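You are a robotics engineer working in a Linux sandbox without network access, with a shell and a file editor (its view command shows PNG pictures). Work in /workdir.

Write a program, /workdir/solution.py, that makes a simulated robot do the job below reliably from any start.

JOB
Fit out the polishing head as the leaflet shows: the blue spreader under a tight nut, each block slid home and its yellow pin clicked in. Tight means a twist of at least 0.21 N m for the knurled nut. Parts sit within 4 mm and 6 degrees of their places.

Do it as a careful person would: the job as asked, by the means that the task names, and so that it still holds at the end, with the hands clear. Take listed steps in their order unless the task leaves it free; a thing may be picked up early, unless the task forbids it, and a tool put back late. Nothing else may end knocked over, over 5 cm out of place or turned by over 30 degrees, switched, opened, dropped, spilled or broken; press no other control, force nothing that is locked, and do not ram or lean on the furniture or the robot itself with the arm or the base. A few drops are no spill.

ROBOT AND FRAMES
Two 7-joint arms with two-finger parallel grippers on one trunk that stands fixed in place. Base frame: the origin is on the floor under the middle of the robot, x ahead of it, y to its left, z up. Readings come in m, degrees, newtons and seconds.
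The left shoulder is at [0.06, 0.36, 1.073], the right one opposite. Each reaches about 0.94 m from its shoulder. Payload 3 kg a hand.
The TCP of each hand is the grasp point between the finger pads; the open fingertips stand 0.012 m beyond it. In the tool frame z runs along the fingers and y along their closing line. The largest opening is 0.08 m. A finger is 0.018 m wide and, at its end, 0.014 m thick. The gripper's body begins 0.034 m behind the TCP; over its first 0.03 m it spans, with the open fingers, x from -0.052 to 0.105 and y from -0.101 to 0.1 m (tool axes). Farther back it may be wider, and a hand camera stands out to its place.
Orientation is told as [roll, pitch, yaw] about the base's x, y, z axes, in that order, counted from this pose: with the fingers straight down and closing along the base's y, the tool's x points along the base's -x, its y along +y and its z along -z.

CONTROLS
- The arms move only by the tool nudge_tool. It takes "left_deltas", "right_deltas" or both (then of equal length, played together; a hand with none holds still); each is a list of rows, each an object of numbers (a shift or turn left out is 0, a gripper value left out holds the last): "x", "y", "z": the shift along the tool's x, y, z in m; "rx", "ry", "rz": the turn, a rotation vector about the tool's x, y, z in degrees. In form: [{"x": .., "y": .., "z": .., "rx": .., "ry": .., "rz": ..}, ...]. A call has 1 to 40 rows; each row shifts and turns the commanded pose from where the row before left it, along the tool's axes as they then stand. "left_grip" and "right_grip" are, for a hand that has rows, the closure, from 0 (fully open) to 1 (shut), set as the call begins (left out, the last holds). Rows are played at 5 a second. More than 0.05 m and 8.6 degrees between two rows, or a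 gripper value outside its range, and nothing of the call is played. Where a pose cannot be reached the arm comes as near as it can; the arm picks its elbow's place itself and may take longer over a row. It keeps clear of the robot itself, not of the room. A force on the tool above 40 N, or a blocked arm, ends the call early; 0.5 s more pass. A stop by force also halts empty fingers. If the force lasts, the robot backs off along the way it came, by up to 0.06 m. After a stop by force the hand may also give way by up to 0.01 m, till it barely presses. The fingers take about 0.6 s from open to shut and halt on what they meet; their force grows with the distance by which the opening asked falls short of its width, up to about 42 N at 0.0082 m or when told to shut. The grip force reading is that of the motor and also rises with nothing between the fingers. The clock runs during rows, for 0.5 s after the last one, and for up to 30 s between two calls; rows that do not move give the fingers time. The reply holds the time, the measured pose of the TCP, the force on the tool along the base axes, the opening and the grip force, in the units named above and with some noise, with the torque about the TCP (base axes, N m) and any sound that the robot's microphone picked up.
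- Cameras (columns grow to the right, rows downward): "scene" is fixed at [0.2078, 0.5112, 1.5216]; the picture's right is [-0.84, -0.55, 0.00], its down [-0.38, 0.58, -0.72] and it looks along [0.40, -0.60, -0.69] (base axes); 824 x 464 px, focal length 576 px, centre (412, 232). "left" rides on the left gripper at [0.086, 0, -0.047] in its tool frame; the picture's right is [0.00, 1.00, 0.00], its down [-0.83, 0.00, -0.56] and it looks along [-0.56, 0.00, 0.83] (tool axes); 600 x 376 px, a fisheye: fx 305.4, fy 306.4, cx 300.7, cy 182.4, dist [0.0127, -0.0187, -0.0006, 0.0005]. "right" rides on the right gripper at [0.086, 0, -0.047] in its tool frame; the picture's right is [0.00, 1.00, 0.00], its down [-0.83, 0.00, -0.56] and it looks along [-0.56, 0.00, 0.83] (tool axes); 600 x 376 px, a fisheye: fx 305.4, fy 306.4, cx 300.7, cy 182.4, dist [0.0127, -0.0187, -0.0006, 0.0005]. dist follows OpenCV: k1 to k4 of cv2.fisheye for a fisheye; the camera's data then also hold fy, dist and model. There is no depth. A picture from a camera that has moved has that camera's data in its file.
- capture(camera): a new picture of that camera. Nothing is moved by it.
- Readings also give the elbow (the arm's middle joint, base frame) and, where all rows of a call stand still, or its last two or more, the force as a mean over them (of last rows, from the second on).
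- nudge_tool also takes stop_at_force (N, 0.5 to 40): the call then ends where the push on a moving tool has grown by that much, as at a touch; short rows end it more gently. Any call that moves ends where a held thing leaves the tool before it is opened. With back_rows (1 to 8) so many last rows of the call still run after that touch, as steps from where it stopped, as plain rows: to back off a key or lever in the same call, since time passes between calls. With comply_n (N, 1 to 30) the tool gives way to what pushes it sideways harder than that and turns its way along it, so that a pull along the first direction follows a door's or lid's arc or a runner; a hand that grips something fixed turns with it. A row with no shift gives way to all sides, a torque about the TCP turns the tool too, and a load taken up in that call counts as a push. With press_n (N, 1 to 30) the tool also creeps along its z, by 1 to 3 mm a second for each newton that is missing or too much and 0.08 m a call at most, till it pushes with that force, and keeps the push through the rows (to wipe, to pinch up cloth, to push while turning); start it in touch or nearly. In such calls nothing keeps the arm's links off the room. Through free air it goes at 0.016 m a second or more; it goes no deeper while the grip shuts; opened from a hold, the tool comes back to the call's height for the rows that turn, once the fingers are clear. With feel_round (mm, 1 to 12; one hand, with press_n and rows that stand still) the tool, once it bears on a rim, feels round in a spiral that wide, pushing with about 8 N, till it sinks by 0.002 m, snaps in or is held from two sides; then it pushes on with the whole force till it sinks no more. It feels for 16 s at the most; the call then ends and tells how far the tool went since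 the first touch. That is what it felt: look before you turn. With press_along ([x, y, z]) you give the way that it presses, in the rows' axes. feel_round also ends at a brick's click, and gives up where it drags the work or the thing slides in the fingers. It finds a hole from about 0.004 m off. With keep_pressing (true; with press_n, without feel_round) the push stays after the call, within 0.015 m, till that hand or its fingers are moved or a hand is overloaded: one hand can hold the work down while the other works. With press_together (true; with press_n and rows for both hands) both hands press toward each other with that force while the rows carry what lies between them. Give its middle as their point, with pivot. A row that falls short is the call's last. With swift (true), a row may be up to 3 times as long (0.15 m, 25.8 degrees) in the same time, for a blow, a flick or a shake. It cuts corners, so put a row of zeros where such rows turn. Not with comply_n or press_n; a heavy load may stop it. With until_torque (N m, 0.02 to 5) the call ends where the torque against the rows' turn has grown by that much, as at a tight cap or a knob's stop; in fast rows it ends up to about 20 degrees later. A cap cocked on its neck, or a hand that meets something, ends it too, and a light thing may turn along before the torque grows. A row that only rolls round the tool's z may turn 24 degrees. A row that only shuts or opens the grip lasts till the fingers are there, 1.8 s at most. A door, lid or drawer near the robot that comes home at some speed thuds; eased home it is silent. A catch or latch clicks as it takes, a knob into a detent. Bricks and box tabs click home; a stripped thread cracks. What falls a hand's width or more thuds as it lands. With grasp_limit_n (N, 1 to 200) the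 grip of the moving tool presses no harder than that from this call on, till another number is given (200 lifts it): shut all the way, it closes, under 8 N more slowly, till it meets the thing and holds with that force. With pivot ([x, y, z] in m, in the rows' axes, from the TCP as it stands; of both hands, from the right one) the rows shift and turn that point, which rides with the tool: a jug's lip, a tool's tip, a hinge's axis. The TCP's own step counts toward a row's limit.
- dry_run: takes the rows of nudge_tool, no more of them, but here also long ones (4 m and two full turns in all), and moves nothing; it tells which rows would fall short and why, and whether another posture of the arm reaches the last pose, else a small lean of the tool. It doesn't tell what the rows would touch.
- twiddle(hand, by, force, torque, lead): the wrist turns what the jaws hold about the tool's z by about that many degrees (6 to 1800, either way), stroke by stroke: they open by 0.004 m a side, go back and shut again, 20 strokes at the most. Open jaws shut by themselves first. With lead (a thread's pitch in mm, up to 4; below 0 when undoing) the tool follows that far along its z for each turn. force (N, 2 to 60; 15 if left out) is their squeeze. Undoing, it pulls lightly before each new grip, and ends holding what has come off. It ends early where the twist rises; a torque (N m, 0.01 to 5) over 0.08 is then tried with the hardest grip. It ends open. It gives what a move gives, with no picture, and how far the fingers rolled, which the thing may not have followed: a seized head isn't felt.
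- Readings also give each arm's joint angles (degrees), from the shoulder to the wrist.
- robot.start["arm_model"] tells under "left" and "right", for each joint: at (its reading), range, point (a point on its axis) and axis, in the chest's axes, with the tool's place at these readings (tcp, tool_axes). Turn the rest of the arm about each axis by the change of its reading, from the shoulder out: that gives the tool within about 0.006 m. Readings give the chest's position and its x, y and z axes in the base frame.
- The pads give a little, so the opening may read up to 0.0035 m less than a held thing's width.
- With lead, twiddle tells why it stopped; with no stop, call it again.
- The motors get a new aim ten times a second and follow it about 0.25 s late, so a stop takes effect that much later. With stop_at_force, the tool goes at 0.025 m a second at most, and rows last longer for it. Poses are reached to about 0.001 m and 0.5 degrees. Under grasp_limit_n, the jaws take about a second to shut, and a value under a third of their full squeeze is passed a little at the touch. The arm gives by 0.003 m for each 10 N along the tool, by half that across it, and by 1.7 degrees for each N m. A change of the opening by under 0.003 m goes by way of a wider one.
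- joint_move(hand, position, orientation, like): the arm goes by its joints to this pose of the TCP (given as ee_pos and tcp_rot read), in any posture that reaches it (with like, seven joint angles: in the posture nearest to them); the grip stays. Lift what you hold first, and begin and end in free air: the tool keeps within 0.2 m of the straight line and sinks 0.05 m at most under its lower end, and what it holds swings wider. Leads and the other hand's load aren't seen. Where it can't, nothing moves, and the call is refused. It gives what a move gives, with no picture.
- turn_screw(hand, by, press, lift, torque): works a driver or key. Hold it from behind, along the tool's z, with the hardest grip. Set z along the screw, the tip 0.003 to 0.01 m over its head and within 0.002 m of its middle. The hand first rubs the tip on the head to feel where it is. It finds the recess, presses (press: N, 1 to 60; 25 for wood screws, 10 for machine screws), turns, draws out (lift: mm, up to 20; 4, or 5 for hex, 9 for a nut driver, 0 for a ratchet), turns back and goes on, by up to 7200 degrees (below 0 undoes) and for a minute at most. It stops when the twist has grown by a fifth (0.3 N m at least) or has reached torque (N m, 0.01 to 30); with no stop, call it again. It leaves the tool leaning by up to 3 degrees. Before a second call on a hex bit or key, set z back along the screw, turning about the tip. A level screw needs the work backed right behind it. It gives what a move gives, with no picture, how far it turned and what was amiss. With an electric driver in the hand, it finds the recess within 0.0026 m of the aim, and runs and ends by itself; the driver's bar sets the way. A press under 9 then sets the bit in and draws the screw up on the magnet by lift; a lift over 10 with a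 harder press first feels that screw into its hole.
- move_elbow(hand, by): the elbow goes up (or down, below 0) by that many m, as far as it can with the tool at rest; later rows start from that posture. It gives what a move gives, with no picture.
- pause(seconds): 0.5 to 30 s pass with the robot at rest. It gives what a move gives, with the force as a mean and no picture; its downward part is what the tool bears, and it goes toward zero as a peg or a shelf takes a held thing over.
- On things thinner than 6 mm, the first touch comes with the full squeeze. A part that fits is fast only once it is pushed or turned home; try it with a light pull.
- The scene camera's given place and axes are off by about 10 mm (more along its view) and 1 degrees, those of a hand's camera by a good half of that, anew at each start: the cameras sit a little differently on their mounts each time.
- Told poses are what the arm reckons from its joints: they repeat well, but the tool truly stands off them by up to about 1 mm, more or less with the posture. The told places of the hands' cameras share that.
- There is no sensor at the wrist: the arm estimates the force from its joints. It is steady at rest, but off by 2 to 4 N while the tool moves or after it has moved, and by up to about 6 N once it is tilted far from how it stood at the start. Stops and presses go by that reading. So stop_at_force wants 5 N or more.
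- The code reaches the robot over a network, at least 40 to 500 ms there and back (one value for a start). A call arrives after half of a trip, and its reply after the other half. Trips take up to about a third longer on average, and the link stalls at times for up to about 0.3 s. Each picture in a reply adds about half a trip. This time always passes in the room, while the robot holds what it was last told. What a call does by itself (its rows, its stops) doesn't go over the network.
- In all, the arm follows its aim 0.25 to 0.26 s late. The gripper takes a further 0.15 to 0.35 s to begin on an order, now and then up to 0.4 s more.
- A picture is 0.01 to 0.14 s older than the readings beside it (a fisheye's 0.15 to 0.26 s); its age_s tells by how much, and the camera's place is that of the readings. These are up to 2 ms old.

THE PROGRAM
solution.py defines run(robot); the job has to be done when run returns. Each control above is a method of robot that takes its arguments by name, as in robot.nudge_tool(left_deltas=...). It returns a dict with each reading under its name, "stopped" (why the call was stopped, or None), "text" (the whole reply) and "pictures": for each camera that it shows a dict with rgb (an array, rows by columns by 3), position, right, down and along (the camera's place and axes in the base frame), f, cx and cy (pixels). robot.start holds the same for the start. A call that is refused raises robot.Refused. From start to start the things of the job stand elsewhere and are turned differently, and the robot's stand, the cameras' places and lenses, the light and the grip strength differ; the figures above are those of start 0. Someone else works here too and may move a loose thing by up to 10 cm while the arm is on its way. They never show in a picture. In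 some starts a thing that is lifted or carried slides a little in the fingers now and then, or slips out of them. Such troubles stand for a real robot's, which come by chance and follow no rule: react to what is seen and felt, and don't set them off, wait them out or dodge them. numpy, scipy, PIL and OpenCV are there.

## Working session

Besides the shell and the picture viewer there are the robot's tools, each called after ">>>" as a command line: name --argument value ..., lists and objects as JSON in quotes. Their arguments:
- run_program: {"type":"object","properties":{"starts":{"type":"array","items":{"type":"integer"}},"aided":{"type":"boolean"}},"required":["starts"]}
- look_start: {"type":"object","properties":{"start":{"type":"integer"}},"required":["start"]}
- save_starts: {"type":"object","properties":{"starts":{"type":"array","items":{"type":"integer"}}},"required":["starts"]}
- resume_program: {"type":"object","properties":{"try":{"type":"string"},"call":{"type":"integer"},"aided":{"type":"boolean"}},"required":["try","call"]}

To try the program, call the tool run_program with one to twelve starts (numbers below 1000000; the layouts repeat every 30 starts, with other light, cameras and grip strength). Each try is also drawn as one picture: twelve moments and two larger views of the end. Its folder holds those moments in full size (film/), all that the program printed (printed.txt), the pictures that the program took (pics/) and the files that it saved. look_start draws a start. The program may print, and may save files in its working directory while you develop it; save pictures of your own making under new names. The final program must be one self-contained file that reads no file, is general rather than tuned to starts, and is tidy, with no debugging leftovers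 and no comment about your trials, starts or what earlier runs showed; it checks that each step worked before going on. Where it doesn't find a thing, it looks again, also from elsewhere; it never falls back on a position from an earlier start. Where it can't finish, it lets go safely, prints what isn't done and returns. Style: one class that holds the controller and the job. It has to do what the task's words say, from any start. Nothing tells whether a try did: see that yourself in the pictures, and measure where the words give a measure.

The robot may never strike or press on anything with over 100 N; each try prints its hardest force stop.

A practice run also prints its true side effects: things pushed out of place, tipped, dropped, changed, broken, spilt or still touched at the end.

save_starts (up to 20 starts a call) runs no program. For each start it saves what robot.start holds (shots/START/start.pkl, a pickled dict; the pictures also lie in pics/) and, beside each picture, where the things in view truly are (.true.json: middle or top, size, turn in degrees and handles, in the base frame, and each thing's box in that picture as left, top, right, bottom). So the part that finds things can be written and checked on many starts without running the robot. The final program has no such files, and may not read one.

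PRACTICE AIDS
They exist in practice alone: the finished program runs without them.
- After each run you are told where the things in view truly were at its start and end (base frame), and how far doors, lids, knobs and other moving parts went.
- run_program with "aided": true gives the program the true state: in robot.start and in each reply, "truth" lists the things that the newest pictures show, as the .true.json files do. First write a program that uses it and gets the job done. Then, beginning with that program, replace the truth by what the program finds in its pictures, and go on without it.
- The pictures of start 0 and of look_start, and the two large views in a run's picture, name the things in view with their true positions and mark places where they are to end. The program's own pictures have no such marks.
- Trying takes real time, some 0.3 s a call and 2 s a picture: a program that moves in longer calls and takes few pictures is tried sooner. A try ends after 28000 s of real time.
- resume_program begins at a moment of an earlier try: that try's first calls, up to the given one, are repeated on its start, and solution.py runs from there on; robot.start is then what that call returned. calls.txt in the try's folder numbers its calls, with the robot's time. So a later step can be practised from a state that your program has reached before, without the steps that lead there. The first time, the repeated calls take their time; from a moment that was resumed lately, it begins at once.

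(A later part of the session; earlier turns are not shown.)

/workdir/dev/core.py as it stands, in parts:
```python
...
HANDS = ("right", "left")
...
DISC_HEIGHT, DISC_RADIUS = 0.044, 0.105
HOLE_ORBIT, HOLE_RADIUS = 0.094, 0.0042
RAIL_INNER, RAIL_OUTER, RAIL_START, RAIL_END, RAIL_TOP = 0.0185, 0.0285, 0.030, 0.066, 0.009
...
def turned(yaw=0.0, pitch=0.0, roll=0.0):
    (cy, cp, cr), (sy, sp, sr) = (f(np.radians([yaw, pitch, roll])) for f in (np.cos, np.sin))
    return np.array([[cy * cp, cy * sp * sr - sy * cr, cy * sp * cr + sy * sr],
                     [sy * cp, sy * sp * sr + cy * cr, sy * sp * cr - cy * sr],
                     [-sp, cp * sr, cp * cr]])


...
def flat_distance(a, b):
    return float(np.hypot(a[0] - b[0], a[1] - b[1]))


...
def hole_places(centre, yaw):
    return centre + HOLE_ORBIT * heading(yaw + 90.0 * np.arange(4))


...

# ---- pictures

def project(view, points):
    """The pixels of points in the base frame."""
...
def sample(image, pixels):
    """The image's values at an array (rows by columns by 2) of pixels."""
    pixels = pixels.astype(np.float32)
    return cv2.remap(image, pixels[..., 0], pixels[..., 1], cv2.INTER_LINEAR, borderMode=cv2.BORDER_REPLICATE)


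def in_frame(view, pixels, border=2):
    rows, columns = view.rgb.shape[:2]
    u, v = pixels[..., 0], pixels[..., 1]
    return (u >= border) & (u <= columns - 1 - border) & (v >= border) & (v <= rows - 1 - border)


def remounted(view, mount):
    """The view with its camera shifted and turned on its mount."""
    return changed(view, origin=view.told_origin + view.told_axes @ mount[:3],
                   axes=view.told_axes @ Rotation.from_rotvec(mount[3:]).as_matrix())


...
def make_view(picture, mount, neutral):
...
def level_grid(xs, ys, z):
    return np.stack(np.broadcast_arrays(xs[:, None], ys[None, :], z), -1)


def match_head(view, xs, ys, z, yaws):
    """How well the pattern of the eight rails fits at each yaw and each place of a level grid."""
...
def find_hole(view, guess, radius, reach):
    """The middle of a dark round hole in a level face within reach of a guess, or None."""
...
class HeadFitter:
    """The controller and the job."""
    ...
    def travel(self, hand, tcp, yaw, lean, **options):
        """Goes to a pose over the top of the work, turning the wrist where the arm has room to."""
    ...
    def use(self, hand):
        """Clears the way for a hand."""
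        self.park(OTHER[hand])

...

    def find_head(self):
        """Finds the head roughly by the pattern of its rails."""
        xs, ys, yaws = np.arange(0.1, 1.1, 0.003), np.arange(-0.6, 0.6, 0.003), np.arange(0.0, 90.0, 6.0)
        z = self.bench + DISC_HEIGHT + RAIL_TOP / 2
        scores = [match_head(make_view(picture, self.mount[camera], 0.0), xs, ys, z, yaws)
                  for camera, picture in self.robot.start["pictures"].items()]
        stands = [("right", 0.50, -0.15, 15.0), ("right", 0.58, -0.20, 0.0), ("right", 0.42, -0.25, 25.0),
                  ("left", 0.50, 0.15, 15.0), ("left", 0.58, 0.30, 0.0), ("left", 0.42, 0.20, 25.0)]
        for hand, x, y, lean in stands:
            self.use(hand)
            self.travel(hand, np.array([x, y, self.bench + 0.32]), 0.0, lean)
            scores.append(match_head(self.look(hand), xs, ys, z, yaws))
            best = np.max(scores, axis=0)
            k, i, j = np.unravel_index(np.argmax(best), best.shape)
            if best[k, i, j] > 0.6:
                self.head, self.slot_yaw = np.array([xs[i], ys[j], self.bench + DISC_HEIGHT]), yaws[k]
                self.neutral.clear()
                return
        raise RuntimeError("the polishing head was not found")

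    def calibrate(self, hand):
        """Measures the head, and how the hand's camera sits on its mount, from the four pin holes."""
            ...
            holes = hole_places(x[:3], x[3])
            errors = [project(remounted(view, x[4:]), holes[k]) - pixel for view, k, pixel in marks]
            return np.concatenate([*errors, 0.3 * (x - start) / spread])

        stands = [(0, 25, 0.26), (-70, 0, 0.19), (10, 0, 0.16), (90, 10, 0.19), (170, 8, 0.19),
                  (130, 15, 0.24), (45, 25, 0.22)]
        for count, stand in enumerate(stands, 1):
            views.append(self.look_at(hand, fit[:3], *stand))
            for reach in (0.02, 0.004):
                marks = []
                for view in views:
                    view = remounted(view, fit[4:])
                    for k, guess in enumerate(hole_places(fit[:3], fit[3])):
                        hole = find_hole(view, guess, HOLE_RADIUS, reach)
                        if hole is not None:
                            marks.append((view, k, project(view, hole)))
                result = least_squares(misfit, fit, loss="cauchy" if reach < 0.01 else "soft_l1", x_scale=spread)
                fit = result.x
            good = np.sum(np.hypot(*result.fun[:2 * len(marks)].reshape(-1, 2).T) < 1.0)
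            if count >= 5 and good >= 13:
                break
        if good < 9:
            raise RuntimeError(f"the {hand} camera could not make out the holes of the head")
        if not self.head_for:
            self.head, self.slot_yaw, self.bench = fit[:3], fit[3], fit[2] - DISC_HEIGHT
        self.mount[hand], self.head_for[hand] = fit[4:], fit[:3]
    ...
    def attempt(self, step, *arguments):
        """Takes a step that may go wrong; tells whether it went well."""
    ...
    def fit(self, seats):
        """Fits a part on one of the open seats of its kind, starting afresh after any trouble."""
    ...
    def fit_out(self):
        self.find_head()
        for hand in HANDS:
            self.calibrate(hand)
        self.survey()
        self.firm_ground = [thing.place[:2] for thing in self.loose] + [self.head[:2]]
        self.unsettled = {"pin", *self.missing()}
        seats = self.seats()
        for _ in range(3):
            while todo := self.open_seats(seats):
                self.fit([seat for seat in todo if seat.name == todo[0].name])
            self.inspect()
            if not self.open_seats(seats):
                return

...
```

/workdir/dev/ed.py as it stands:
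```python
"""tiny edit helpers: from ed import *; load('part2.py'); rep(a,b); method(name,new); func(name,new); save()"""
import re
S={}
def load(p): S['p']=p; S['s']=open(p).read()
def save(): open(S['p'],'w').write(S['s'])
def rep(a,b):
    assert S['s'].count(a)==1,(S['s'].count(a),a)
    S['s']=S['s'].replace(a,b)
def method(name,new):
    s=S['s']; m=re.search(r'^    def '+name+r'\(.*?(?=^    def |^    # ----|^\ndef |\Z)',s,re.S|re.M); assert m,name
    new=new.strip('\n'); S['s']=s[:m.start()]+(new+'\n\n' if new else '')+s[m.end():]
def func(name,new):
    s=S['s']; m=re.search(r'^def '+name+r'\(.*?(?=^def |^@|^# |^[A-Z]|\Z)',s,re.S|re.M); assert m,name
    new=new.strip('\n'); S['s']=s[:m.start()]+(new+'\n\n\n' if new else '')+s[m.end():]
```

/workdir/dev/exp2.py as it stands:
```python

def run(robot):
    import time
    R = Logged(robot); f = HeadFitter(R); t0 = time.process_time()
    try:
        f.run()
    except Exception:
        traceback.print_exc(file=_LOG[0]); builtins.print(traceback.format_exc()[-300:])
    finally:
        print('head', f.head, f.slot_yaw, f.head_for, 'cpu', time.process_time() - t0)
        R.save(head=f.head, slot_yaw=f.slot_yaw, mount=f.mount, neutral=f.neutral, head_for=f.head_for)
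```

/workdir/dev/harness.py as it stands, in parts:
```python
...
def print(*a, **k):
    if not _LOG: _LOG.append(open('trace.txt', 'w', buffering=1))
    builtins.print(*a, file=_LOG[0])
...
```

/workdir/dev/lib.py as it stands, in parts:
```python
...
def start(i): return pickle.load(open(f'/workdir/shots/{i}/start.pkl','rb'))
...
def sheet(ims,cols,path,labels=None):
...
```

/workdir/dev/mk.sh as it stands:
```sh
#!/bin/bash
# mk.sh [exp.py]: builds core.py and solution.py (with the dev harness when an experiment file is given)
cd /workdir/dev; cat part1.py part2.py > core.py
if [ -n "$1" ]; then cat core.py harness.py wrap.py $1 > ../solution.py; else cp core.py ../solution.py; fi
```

```bash
cd /workdir/dev; cat > t51.py <<'E'
import json,glob,sys,lib,pickle
from core import *
from PIL import Image
H=pickle.load(open('heads.pkl','rb'))
def pic(f):
    d=json.load(open(f[:-4]+'.json')); d['rgb']=np.array(Image.open(f).convert('RGB')); return d
xs, ys, yaws = np.arange(0.1, 1.1, 0.003), np.arange(-0.6, 0.6, 0.003), np.arange(0.0, 90.0, 6.0)
for d in sorted(sum((glob.glob(f'/workdir/runs/{r}_*') for r in sys.argv[1:]),[])):
    st=int(d.split('start')[1]); fs=sorted(glob.glob(d+'/pics/*.png'))[:5]; out=[]
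    for f in fs:
        s=match_head(make_view(pic(f),np.zeros(6),0.0),xs,ys,0.764+RAIL_TOP/2,yaws); k,i,j=np.unravel_index(np.argmax(s),s.shape)
        out.append(f"{f.split('_')[-1][0]} {s.max():.2f}/{1000*flat_distance((xs[i],ys[j]),H[st%30]):3.0f}")
    print(st,H[st%30][:2],' | '.join(out),flush=True)
E
(python3 t51.py 026 024 > /tmp/h1 & python3 t51.py 023 019 > /tmp/h2; wait); cat /tmp/h1 /tmp/h2 | sort -k2,3
```

```text
225 (0.445, -0.075) l 0.36/667 | r 0.67/  6 | s 0.66/ 31 | r 0.75/  4 | r 0.75/  6
285 (0.445, -0.075) l 0.35/437 | r 0.35/504 | s 0.71/ 31 | r 0.70/  3 | r 0.70/  3
227 (0.595, -0.025) l 0.67/  3 | r 0.62/  9 | s 0.79/ 30 | r 0.63/  9 | r 0.68/  6
220 (0.645, -0.075) l 0.72/ 11 | r 0.65/  5 | s 0.61/  9 | r 0.66/  2 | r 0.68/  4
232 (0.645, -0.075) l 0.74/ 11 | r 0.68/  2 | s 0.69/ 37 | r 0.66/  4 | r 0.69/  4
280 (0.645, -0.075) l 0.68/  4 | r 0.61/  3 | s 0.68/ 10 | r 0.61/  5 | r 0.67/  4
212 (0.695, -0.025) l 0.71/  2 | r 0.67/  9 | s 0.44/  8 | r 0.58/  6 | r 0.64/  8
242 (0.695, -0.025) l 0.72/ 16 | r 0.74/  5 | s 0.63/ 30 | r 0.62/  5 | r 0.71/  3
228 (0.695, -0.075) l 0.73/ 10 | r 0.67/  5 | s 0.41/145 | r 0.64/  3 | r 0.67/  1
204 (0.695, -0.125) l 0.76/ 13 | r 0.64/ 17 | s 0.70/ 21 | r 0.64/ 20 | r 0.64/ 13
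218 (0.695, -0.125) l 0.68/  4 | r 0.68/  5 | s 0.59/ 42 | r 0.69/  5 | r 0.69/  3
224 (0.695, -0.125) l 0.74/  8 | r 0.57/  3 | s 0.63/ 14 | r 0.59/  3 | r 0.65/  3
234 (0.695, -0.125) l 0.72/  8 | r 0.70/  2 | s 0.66/ 15 | r 0.69/  2 | r 0.68/  3
238 (0.695, -0.125) l 0.69/ 13 | r 0.65/  1 | s 0.69/ 20 | r 0.67/  9 | r 0.68/  6
278 (0.695, -0.125) l 0.74/  7 | r 0.59/  5 | s 0.63/  7 | r 0.61/  9 | r 0.64/  9
284 (0.695, -0.125) l 0.72/ 10 | r 0.62/  4 | s 0.76/ 29 | r 0.61/ 10 | r 0.65/  1
216 (0.695, -0.175) l 0.70/ 14 | r 0.66/ 11 | s 0.51/ 25 | r 0.65/  9 | r 0.70/  5
276 (0.695, -0.175) l 0.70/  2 | r 0.68/ 11 | s 0.61/ 17 | r 0.66/  8 | r 0.69/  5
222 (0.745, -0.025) l 0.70/  8 | r 0.71/  3 | s 0.64/  9 | r 0.61/  4 | r 0.67/  4
282 (0.745, -0.025) l 0.64/ 10 | r 0.63/  4 | s 0.72/ 10 | r 0.62/  1 | r 0.61/  2
240 (0.745, -0.175) l 0.59/ 10 | r 0.62/  5 | s 0.59/ 24 | r 0.61/  2 | r 0.64/  1
217 (0.745, -0.225) l 0.77/ 15 | r 0.66/  9 | s 0.38/457 | r 0.67/ 13 | r 0.68/ 11
277 (0.745, -0.225) l 0.71/ 12 | r 0.71/ 15 | s 0.55/ 19 | r 0.69/ 13 | r 0.69/ 11
200 (0.795, -0.025) l 0.74/  9 | r 0.61/ 11 | s 0.69/ 23 | r 0.58/ 14 | r 0.64/  8
223 (0.795, -0.025) l 0.42/577 | r 0.63/ 12 | s 0.59/ 12 | r 0.56/ 11 | r 0.63/  8
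230 (0.795, -0.025) l 0.70/  1 | r 0.72/  3 | s 0.51/ 36 | r 0.65/  3 | r 0.65/  1
239 (0.795, -0.025) l 0.65/  2 | r 0.62/  9 | s 0.61/ 47 | r 0.54/ 14 | r 0.62/ 11
283 (0.795, -0.025) l 0.78/  9 | r 0.71/  5 | s 0.43/425 | r 0.69/  5 | r 0.66/  8
214 (0.795, -0.075) l 0.71/ 11 | r 0.67/ 11 | s 0.57/ 10 | r 0.70/  9 | r 0.67/  4
215 (0.795, -0.075) l 0.56/  8 | r 0.66/ 14 | s 0.67/  4 | r 0.69/ 18 | r 0.68/ 14
233 (0.795, -0.075) l 0.73/ 16 | r 0.71/  8 | s 0.43/480 | r 0.69/ 10 | r 0.65/  7
274 (0.795, -0.075) l 0.74/  9 | r 0.71/ 12 | s 0.67/ 26 | r 0.75/ 12 | r 0.71/  9
275 (0.795, -0.075) l 0.56/ 14 | r 0.66/  5 | s 0.61/  7 | r 0.65/  3 | r 0.63/  1
201 (0.795, -0.125) l 0.64/ 16 | r 0.62/  4 | s 0.36/246 | r 0.57/  7 | r 0.56/  4
205 (0.795, -0.125) l 0.75/ 27 | r 0.66/  6 | s 0.70/  4 | r 0.63/  8 | r 0.63/  5
219 (0.795, -0.125) l 0.66/  7 | r 0.59/  7 | s 0.70/ 11 | r 0.59/  7 | r 0.59/  7
229 (0.795, -0.125) l 0.66/  7 | r 0.71/  2 | s 0.45/ 24 | r 0.73/  2 | r 0.70/  5
231 (0.795, -0.125) l 0.67/  5 | r 0.73/ 15 | s 0.67/  5 | r 0.71/ 11 | r 0.68/  6
235 (0.795, -0.125) l 0.75/  8 | r 0.62/  8 | s 0.59/ 16 | r 0.60/  8 | r 0.59/  8
236 (0.795, -0.125) l 0.69/  1 | r 0.68/  4 | s 0.38/254 | r 0.67/  2 | r 0.65/  1
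237 (0.795, -0.125) l 0.66/ 16 | r 0.73/ 16 | s 0.63/ 39 | r 0.69/ 17 | r 0.66/ 13
241 (0.795, -0.125) l 0.57/ 13 | r 0.74/ 13 | s 0.68/ 37 | r 0.74/ 16 | r 0.69/ 11
279 (0.795, -0.125) l 0.72/  4 | r 0.65/ 15 | s 0.58/ 22 | r 0.71/ 20 | r 0.65/ 16
221 (0.795, -0.175) l 0.73/ 11 | r 0.71/  9 | s 0.70/ 16 | r 0.68/  9 | r 0.67/  5
281 (0.795, -0.175) l 0.72/  5 | r 0.67/ 11 | s 0.46/ 38 | r 0.65/ 11 | r 0.64/  8
213 (0.795, -0.225) l 0.70/ 15 | r 0.74/ 14 | s 0.66/  3 | r 0.70/ 14 | r 0.67/ 10
226 (0.795, -0.225) l 0.76/ 12 | r 0.64/ 14 | s 0.71/ 25 | r 0.62/ 11 | r 0.65/  9
243 (0.795, -0.225) l 0.72/  6 | r 0.74/  6 | s 0.62/ 12 | r 0.70/  8 | r 0.68/  4
```

```bash
cd /workdir/dev; cp core.py core_026.py; python3 - <<'E'
import sys; sys.path.insert(0,'/workdir/dev')
from ed import *
load('part1.py')
func('match_head','''
def match_head(view, middle, reach):
    """Where the pattern of the eight rails fits best within reach of a point on the level of the disc."""
    cell, half, yaws = 0.003, 24, np.arange(0.0, 90.0, 6.0)
    xs, ys = (value + np.arange(-reach - half * cell, reach + half * cell, cell) for value in middle[:2])
    pixels = project(view, level_grid(xs, ys, middle[2] + RAIL_TOP / 2))
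    seen = in_frame(view, pixels).astype(np.uint8)
    red = sample(np.log(view.rgb[..., 0].astype(np.float32) + 8), pixels)
    red = np.minimum(red - cv2.GaussianBlur(red, (0, 0), 0.015 / cell), 0.3) * seen
    ticks = np.arange(-half, half + 1) * cell
    whole = cv2.erode(seen, np.ones((half, half), np.uint8))
    scores = []
    for yaw in yaws:
        local = np.abs(level_grid(ticks, ticks, 0.0) @ turned(yaw))[..., :2]
        far, near = local.max(-1), local.min(-1)
        rails = (far > RAIL_START) & (far < RAIL_END) & (near > RAIL_INNER) & (near < RAIL_OUTER)
        pattern = -cv2.GaussianBlur(rails.astype(np.float32), (0, 0), 1.0)
        scores.append(np.pad(cv2.matchTemplate(red, pattern, cv2.TM_CCOEFF_NORMED), half) * whole)
    k, i, j = np.unravel_index(np.argmax(scores), np.shape(scores))
    return Record(place=np.array([xs[i], ys[j], middle[2]]), yaw=yaws[k], score=scores[k][i, j])
''')
save()
load('part2.py')
method('find_head','''
    def find_head(self):
        """Looks for the head from one place after another, until the right hand can measure it."""
        middle = np.array([0.6, 0.0, self.bench + DISC_HEIGHT])
        matches = [match_head(make_view(picture, self.mount[camera], 0.0), middle, 0.48)
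                   for camera, picture in self.robot.start["pictures"].items()]
        stands = [("right", 0.50, -0.15, 15.0), ("right", 0.58, -0.20, 0.0), ("right", 0.42, -0.25, 25.0),
                  ("left", 0.50, 0.15, 15.0), ("left", 0.58, 0.30, 0.0), ("left", 0.42, 0.20, 25.0)]
        for hand, x, y, lean in stands:
            self.use(hand)
            self.travel(hand, np.array([x, y, self.bench + 0.32]), 0.0, lean)
            matches.append(match_head(self.look(hand), middle, 0.48))
            best = max(matches, key=lambda match: match.score)
            if best.score > 0.55:
                self.head, self.slot_yaw, matches = best.place, best.yaw, []
                self.neutral.clear()
                if self.attempt(self.calibrate, "right"):
                    return
        raise RuntimeError("the polishing head was not found")
''')
rep('''            for reach in (0.02, 0.004):
                marks = []
                for view in views:
                    view = remounted(view, fit[4:])
                    for k, guess in enumerate(hole_places(fit[:3], fit[3])):
                        hole = find_hole(view, guess, HOLE_RADIUS, reach)
                        if hole is not None:
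                            marks.append((view, k, project(view, hole)))
                result = least_squares(misfit, fit, loss="cauchy" if reach < 0.01 else "soft_l1", x_scale=spread)
''','''            for rough in (True, False):
                marks = []
                for view in views:
                    view = remounted(view, fit[4:])
                    centre = match_head(view, fit[:3], 0.07).place if rough else fit[:3]
                    for k, guess in enumerate(hole_places(centre, fit[3])):
                        hole = find_hole(view, guess, HOLE_RADIUS, 0.014 if rough else 0.004)
                        if hole is not None:
                            marks.append((view, k, project(view, hole)))
                result = least_squares(misfit, fit, loss="soft_l1" if rough else "cauchy", x_scale=spread)
''')
rep('''        for hand in HANDS:
            self.calibrate(hand)
''','''        self.calibrate("left")
''')
save()
E
./mk.sh; cat > t52.py <<'E'
"""replay of find_head + calibrations on saved pictures: t52.py MODULE RUNS"""
import json,glob,sys,lib,pickle,importlib,time
core=importlib.import_module(sys.argv[1]); import numpy as np
from PIL import Image
H=pickle.load(open('heads.pkl','rb'))
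def pic(f):
    d=json.load(open(f[:-4]+'.json')); d['rgb']=np.array(Image.open(f).convert('RGB')); return d
ls=core.least_squares; good=[]
def lsq(fun,x,**k):
    r=ls(fun,x,**k)
    if len(x)==10 and k['loss']=='cauchy': good.append(int(np.sum(np.hypot(*r.fun[:-10].reshape(-1,2).T)<1)))
    return r
core.least_squares=lsq
for d in sorted(sum((glob.glob(f'/workdir/runs/{r}*') for r in sys.argv[2:]),[])):
    st=int(d.split('start')[1]); fs=sorted(glob.glob(d+'/pics/*.png'))
    class R: start=dict(lib.start(st%30)); Refused=KeyError
    R.start['pictures']={f.split('_')[-1][:-4]:pic(f) for f in fs[:3]}
    f=core.HeadFitter(R); rest={h:[p for p in fs[3:] if p.endswith(h+'.png')] for h in core.HANDS}
    f.use=f.take_stock=lambda h:None; f.travel=lambda *a,**k:None
    def look(hand):
        f.neutral[hand]=0.0; return core.make_view(pic(rest[hand].pop(0)),f.mount[hand],0.0)
    f.look=look; good.clear(); t0=time.process_time()
    try:
        f.find_head()
        for h in core.HANDS:
            if h not in f.head_for: f.calibrate(h)
    except (RuntimeError,IndexError) as e: print(repr(e),end=' ')
    print(st,good,*[np.round(1000*(p[:2]-H[st%30][:2]),1) for p in f.head_for.values()],'%.1fs'%(time.process_time()-t0),flush=True)
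E
(python3 t52.py core_026 026 024 023 019 > /tmp/c1 & python3 t52.py core 026 024 023 019 > /tmp/c2; wait); diff <(sed 's/ [0-9.]*s$//' /tmp/c1) <(sed 's/ [0-9.]*s$//' /tmp/c2) | grep '^[<>]' | sort -k2,2 -s | cut -c1-150; tail -n2 /tmp/c1 /tmp/c2
```

```text
< 201 [3, 6, 9, 12, 16, 2, 6, 9, 13, 15] [-0.4 -0.3] [ 0.3 -0.9]
> 201 [3, 6, 9, 12, 16, 0, 6, 9, 13, 15] [-0.4 -0.3] [ 0.3 -0.9]
< 213 [4, 8, 11, 15, 19, 2, 5, 8, 11, 12, 14] [ 0.2 -0.7] [ 0.9 -0.3]
> 213 [4, 8, 11, 15, 19, 1, 4, 8, 11, 12, 14] [ 0.2 -0.7] [ 0.8 -0.3]
< 216 [4, 7, 10, 14, 18, 3, 7, 11, 15, 18] [0.1 0.6] [-0.   0.4]
> 216 [4, 7, 10, 14, 18, 2, 7, 11, 15, 18] [0.1 0.6] [-0.   0.4]
< 217 [4, 7, 10, 14, 18, 3, 7, 10, 14, 16] [-0.4  0.7] [0.  0.5]
> 217 [4, 7, 10, 14, 18, 0, 7, 10, 14, 16] [-0.4  0.7] [0.  0.5]
< 219 [4, 7, 11, 15, 19, 3, 7, 10, 14, 16] [ 1.9 -0.5] [0.8 0.3]
> 219 [4, 7, 11, 15, 19, 3, 5, 7, 11, 11, 11, 11] [ 1.9 -0.5] [1.  0.5]
< 221 [4, 7, 10, 14, 18, 2, 5, 8, 11, 14] [ 0.3 -0.3] [0.4 0.4]
> 221 [4, 7, 10, 14, 18, 1, 3, 8, 11, 13] [ 0.3 -0.3] [0.4 0.4]
< 226 [4, 7, 10, 14, 18, 2, 5, 8, 12, 13] [ 0.  -0.2] [0.9 0.6]
> 226 [4, 7, 10, 14, 18, 2, 5, 8, 12, 13] [ 0.  -0.2] [0.8 0.6]
< 227 [1, 7, 10, 13, 17, 4, 7, 10, 13, 17] [-0.7  0.5] [-0.6 -0.4]
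> 227 [4, 7, 10, 13, 17, 4, 7, 10, 13, 17] [-0.7  0.5] [-0.6 -0.4]
< 229 [3, 7, 11, 15, 19, 3, 7, 10, 14, 16] [-1.   0.9] [-0.1 -1. ]
> 229 [3, 7, 11, 15, 19, 0, 7, 10, 14, 16] [-1.   0.9] [-0.1 -1. ]
< 230 [3, 7, 11, 15, 19, 3, 7, 11, 15, 18] [-1.3  0.2] [-1.  -0.1]
> 230 [3, 7, 11, 15, 19, 3, 4, 11, 15, 18] [-1.3  0.2] [-1.  -0.1]
< 233 [2, 7, 11, 15, 19, 3, 7, 10, 14, 16] [-0.5  0.6] [0.4 0.3]
> 233 [3, 7, 11, 15, 19, 3, 7, 10, 14, 16] [-0.5  0.6] [0.4 0.3]
< 235 [3, 7, 11, 15, 19, 3, 7, 10, 14, 16] [-0.2  0.9] [-1.3  0.5]
> 235 [3, 7, 11, 15, 19, 1, 7, 7, 11, 13] [-0.2  0.9] [-1.5  0.1]
< 237 [4, 7, 11, 15, 19, 3, 7, 10, 14, 16] [ 0.2 -0.3] [1.2 1. ]
> 237 [4, 7, 11, 15, 19, 0, 4, 10, 14, 16] [ 0.2 -0.3] [1.2 1. ]
< 239 [3, 7, 11, 15, 18, 3, 7, 11, 15, 18] [1.  0.6] [ 0.1 -0.2]
> 239 [3, 7, 11, 15, 18, 2, 6, 11, 15, 18] [1.  0.6] [ 0.1 -0.2]
< 241 [4, 7, 10, 14, 18, 2, 6, 9, 13, 15] [-0.4 -0.4] [-0.2 -0.5]
> 241 [4, 7, 10, 14, 18, 0, 6, 9, 13, 15] [-0.4 -0.4] [-0.2 -0.5]
< 243 [4, 8, 11, 15, 19, 2, 5, 8, 11, 12, 14] [-0.7  0.4] [-1.  -0.5]
> 243 [4, 8, 11, 15, 19, 1, 5, 8, 11, 12, 14] [-0.7  0.4] [-1.  -0.5]
< 274 [3, 6, 10, 14, 18, 3, 7, 10, 14, 17] [-0.8  0.4] [-1.4 -2.9]
> 274 [3, 6, 10, 14, 18, 2, 7, 10, 14, 17] [-0.8  0.4] [-1.4 -2.9]
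< 275 [3, 7, 11, 15, 19, 3, 7, 10, 15, 16] [-1.1  0.7] [-0.1 -1.1]
> 275 [3, 7, 11, 15, 19, 3, 7, 11, 15, 16] [-1.1  0.7] [-0.1 -1.1]
< 277 [4, 7, 10, 14, 18, 3, 6, 9, 13, 15] [-0.1  0.6] [ 0.2 -0.1]
< 279 [4, 7, 11, 15, 19, 3, 7, 11, 15, 17] [ 0.7 -0.4] [0.9 1. ]
> 279 [4, 7, 11, 15, 19, 0, 5, 8, 12, 14] [ 0.7 -0.4] [0.8 0.8]
< 281 [4, 7, 10, 14, 18, 1, 5, 8, 12, 14] [-0.7 -0.8] [ 0.5 -0.4]
> 281 [4, 7, 10, 14, 18, 1, 5, 7, 11, 14] [-0.7 -0.8] [ 0.5 -0.4]
< 284 [0, 0, 2, 14, 18, 3, 7, 11, 14, 17] [1.  0.2] [0.5 0.9]
> 284 [4, 7, 10, 14, 18, 3, 7, 11, 14, 17] [1.  0.2] [0.5 0.9]
> IndexError('pop from empty list') 277 [4, 7, 10, 14, 18, 1, 3, 6, 9, 9] [-0.1  0.6]
> IndexError('pop from empty list') 285 [4, 8, 11, 14, 18] [0.7 0.3]
< RuntimeError('the right camera could not make out the holes of the head') 285 [1, 3, 3, 3, 2, 4, 2]
==> /tmp/c1 <==
284 [0, 0, 2, 14, 18, 3, 7, 11, 14, 17] [1.  0.2] [0.5 0.9] 1.2s
RuntimeError('the right camera could not make out the holes of the head') 285 [1, 3, 3, 3, 2, 4, 2] 1.1s

==> /tmp/c2 <==
284 [4, 7, 10, 14, 18, 3, 7, 11, 14, 17] [1.  0.2] [0.5 0.9] 1.5s
IndexError('pop from empty list') 285 [4, 8, 11, 14, 18] [0.7 0.3] 0.8s
```

```bash
cd /workdir/dev; python3 - <<'E'
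import sys; sys.path.insert(0,'/workdir/dev')
from ed import *
load('part2.py')
rep('''                    centre = match_head(view, fit[:3], 0.07).place if rough else fit[:3]
                    for k, guess in enumerate(hole_places(centre, fit[3])):
                        hole = find_hole(view, guess, HOLE_RADIUS, 0.014 if rough else 0.004)
''','''                    rails = match_head(view, fit[:3], 0.07)
                    centre = rails.place if rough and rails.score > 0.5 else fit[:3]
                    for k, guess in enumerate(hole_places(centre, fit[3])):
                        hole = find_hole(view, guess, HOLE_RADIUS, 0.02 if rough else 0.004)
''')
save()
E
./mk.sh; (python3 t52.py core 026 024 > /tmp/c2a & python3 t52.py core 023 019 > /tmp/c2b; wait); cat /tmp/c2b /tmp/c2a | sed 's/ [0-9.]*s$//' | sort > /tmp/c2;  diff <(sed 's/ [0-9.]*s$//' /tmp/c1 | sort) /tmp/c2 | grep '^[<>]' | sort -k2,2 -s | cut -c1-150; sort -t']' -k3 /tmp/c2 | awk -F'[][]' '{split($6,a," "); if (a[1]^2+a[2]^2>2.5) print}'
```

```text
< 213 [4, 8, 11, 15, 19, 2, 5, 8, 11, 12, 14] [ 0.2 -0.7] [ 0.9 -0.3]
> 213 [4, 8, 11, 15, 19, 2, 5, 8, 11, 12, 14] [ 0.2 -0.7] [ 0.8 -0.3]
< 221 [4, 7, 10, 14, 18, 2, 5, 8, 11, 14] [ 0.3 -0.3] [0.4 0.4]
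> 221 [4, 7, 10, 14, 18, 2, 5, 8, 12, 13] [ 0.3 -0.3] [0.4 0.4]
< 227 [1, 7, 10, 13, 17, 4, 7, 10, 13, 17] [-0.7  0.5] [-0.6 -0.4]
> 227 [4, 7, 10, 13, 17, 4, 7, 10, 13, 17] [-0.7  0.5] [-0.6 -0.4]
< 233 [2, 7, 11, 15, 19, 3, 7, 10, 14, 16] [-0.5  0.6] [0.4 0.3]
> 233 [3, 7, 11, 15, 19, 3, 7, 10, 14, 16] [-0.5  0.6] [0.4 0.3]
< 277 [4, 7, 10, 14, 18, 3, 6, 9, 13, 15] [-0.1  0.6] [ 0.2 -0.1]
> 277 [4, 7, 10, 14, 18, 3, 6, 9, 13, 14] [-0.1  0.6] [ 0.2 -0.1]
< 284 [0, 0, 2, 14, 18, 3, 7, 11, 14, 17] [1.  0.2] [0.5 0.9]
> 284 [4, 7, 10, 14, 18, 3, 7, 11, 14, 17] [1.  0.2] [0.5 0.9]
> IndexError('pop from empty list') 285 [4, 8, 11, 14, 18] [0.7 0.3]
< RuntimeError('the right camera could not make out the holes of the head') 285 [1, 3, 3, 3, 2, 4, 2]
274 [3, 6, 10, 14, 18, 3, 7, 10, 14, 17] [-0.8  0.4] [-1.4 -2.9]
```

```bash
cd /workdir/dev; cat > last.py <<'E'
"""last.py RUN: the program's last-but-one picture of each start"""
import glob,sys
from lib import *
from PIL import Image
ims,labs=[],[]
for d in sorted(glob.glob(f'/workdir/runs/{sys.argv[1]}_*')):
    f=sorted(glob.glob(d+'/pics/*.png'))[-2]
    ims.append(cv2.resize(np.array(Image.open(f).convert('RGB'))[:300,110:490],(304,240))); labs.append(d.split('start')[1])
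sheet(ims,4,'/workdir/v/a.png',labs)
E
python3 last.py 026; ./mk.sh exp2.py
```

```text
(no output)
```

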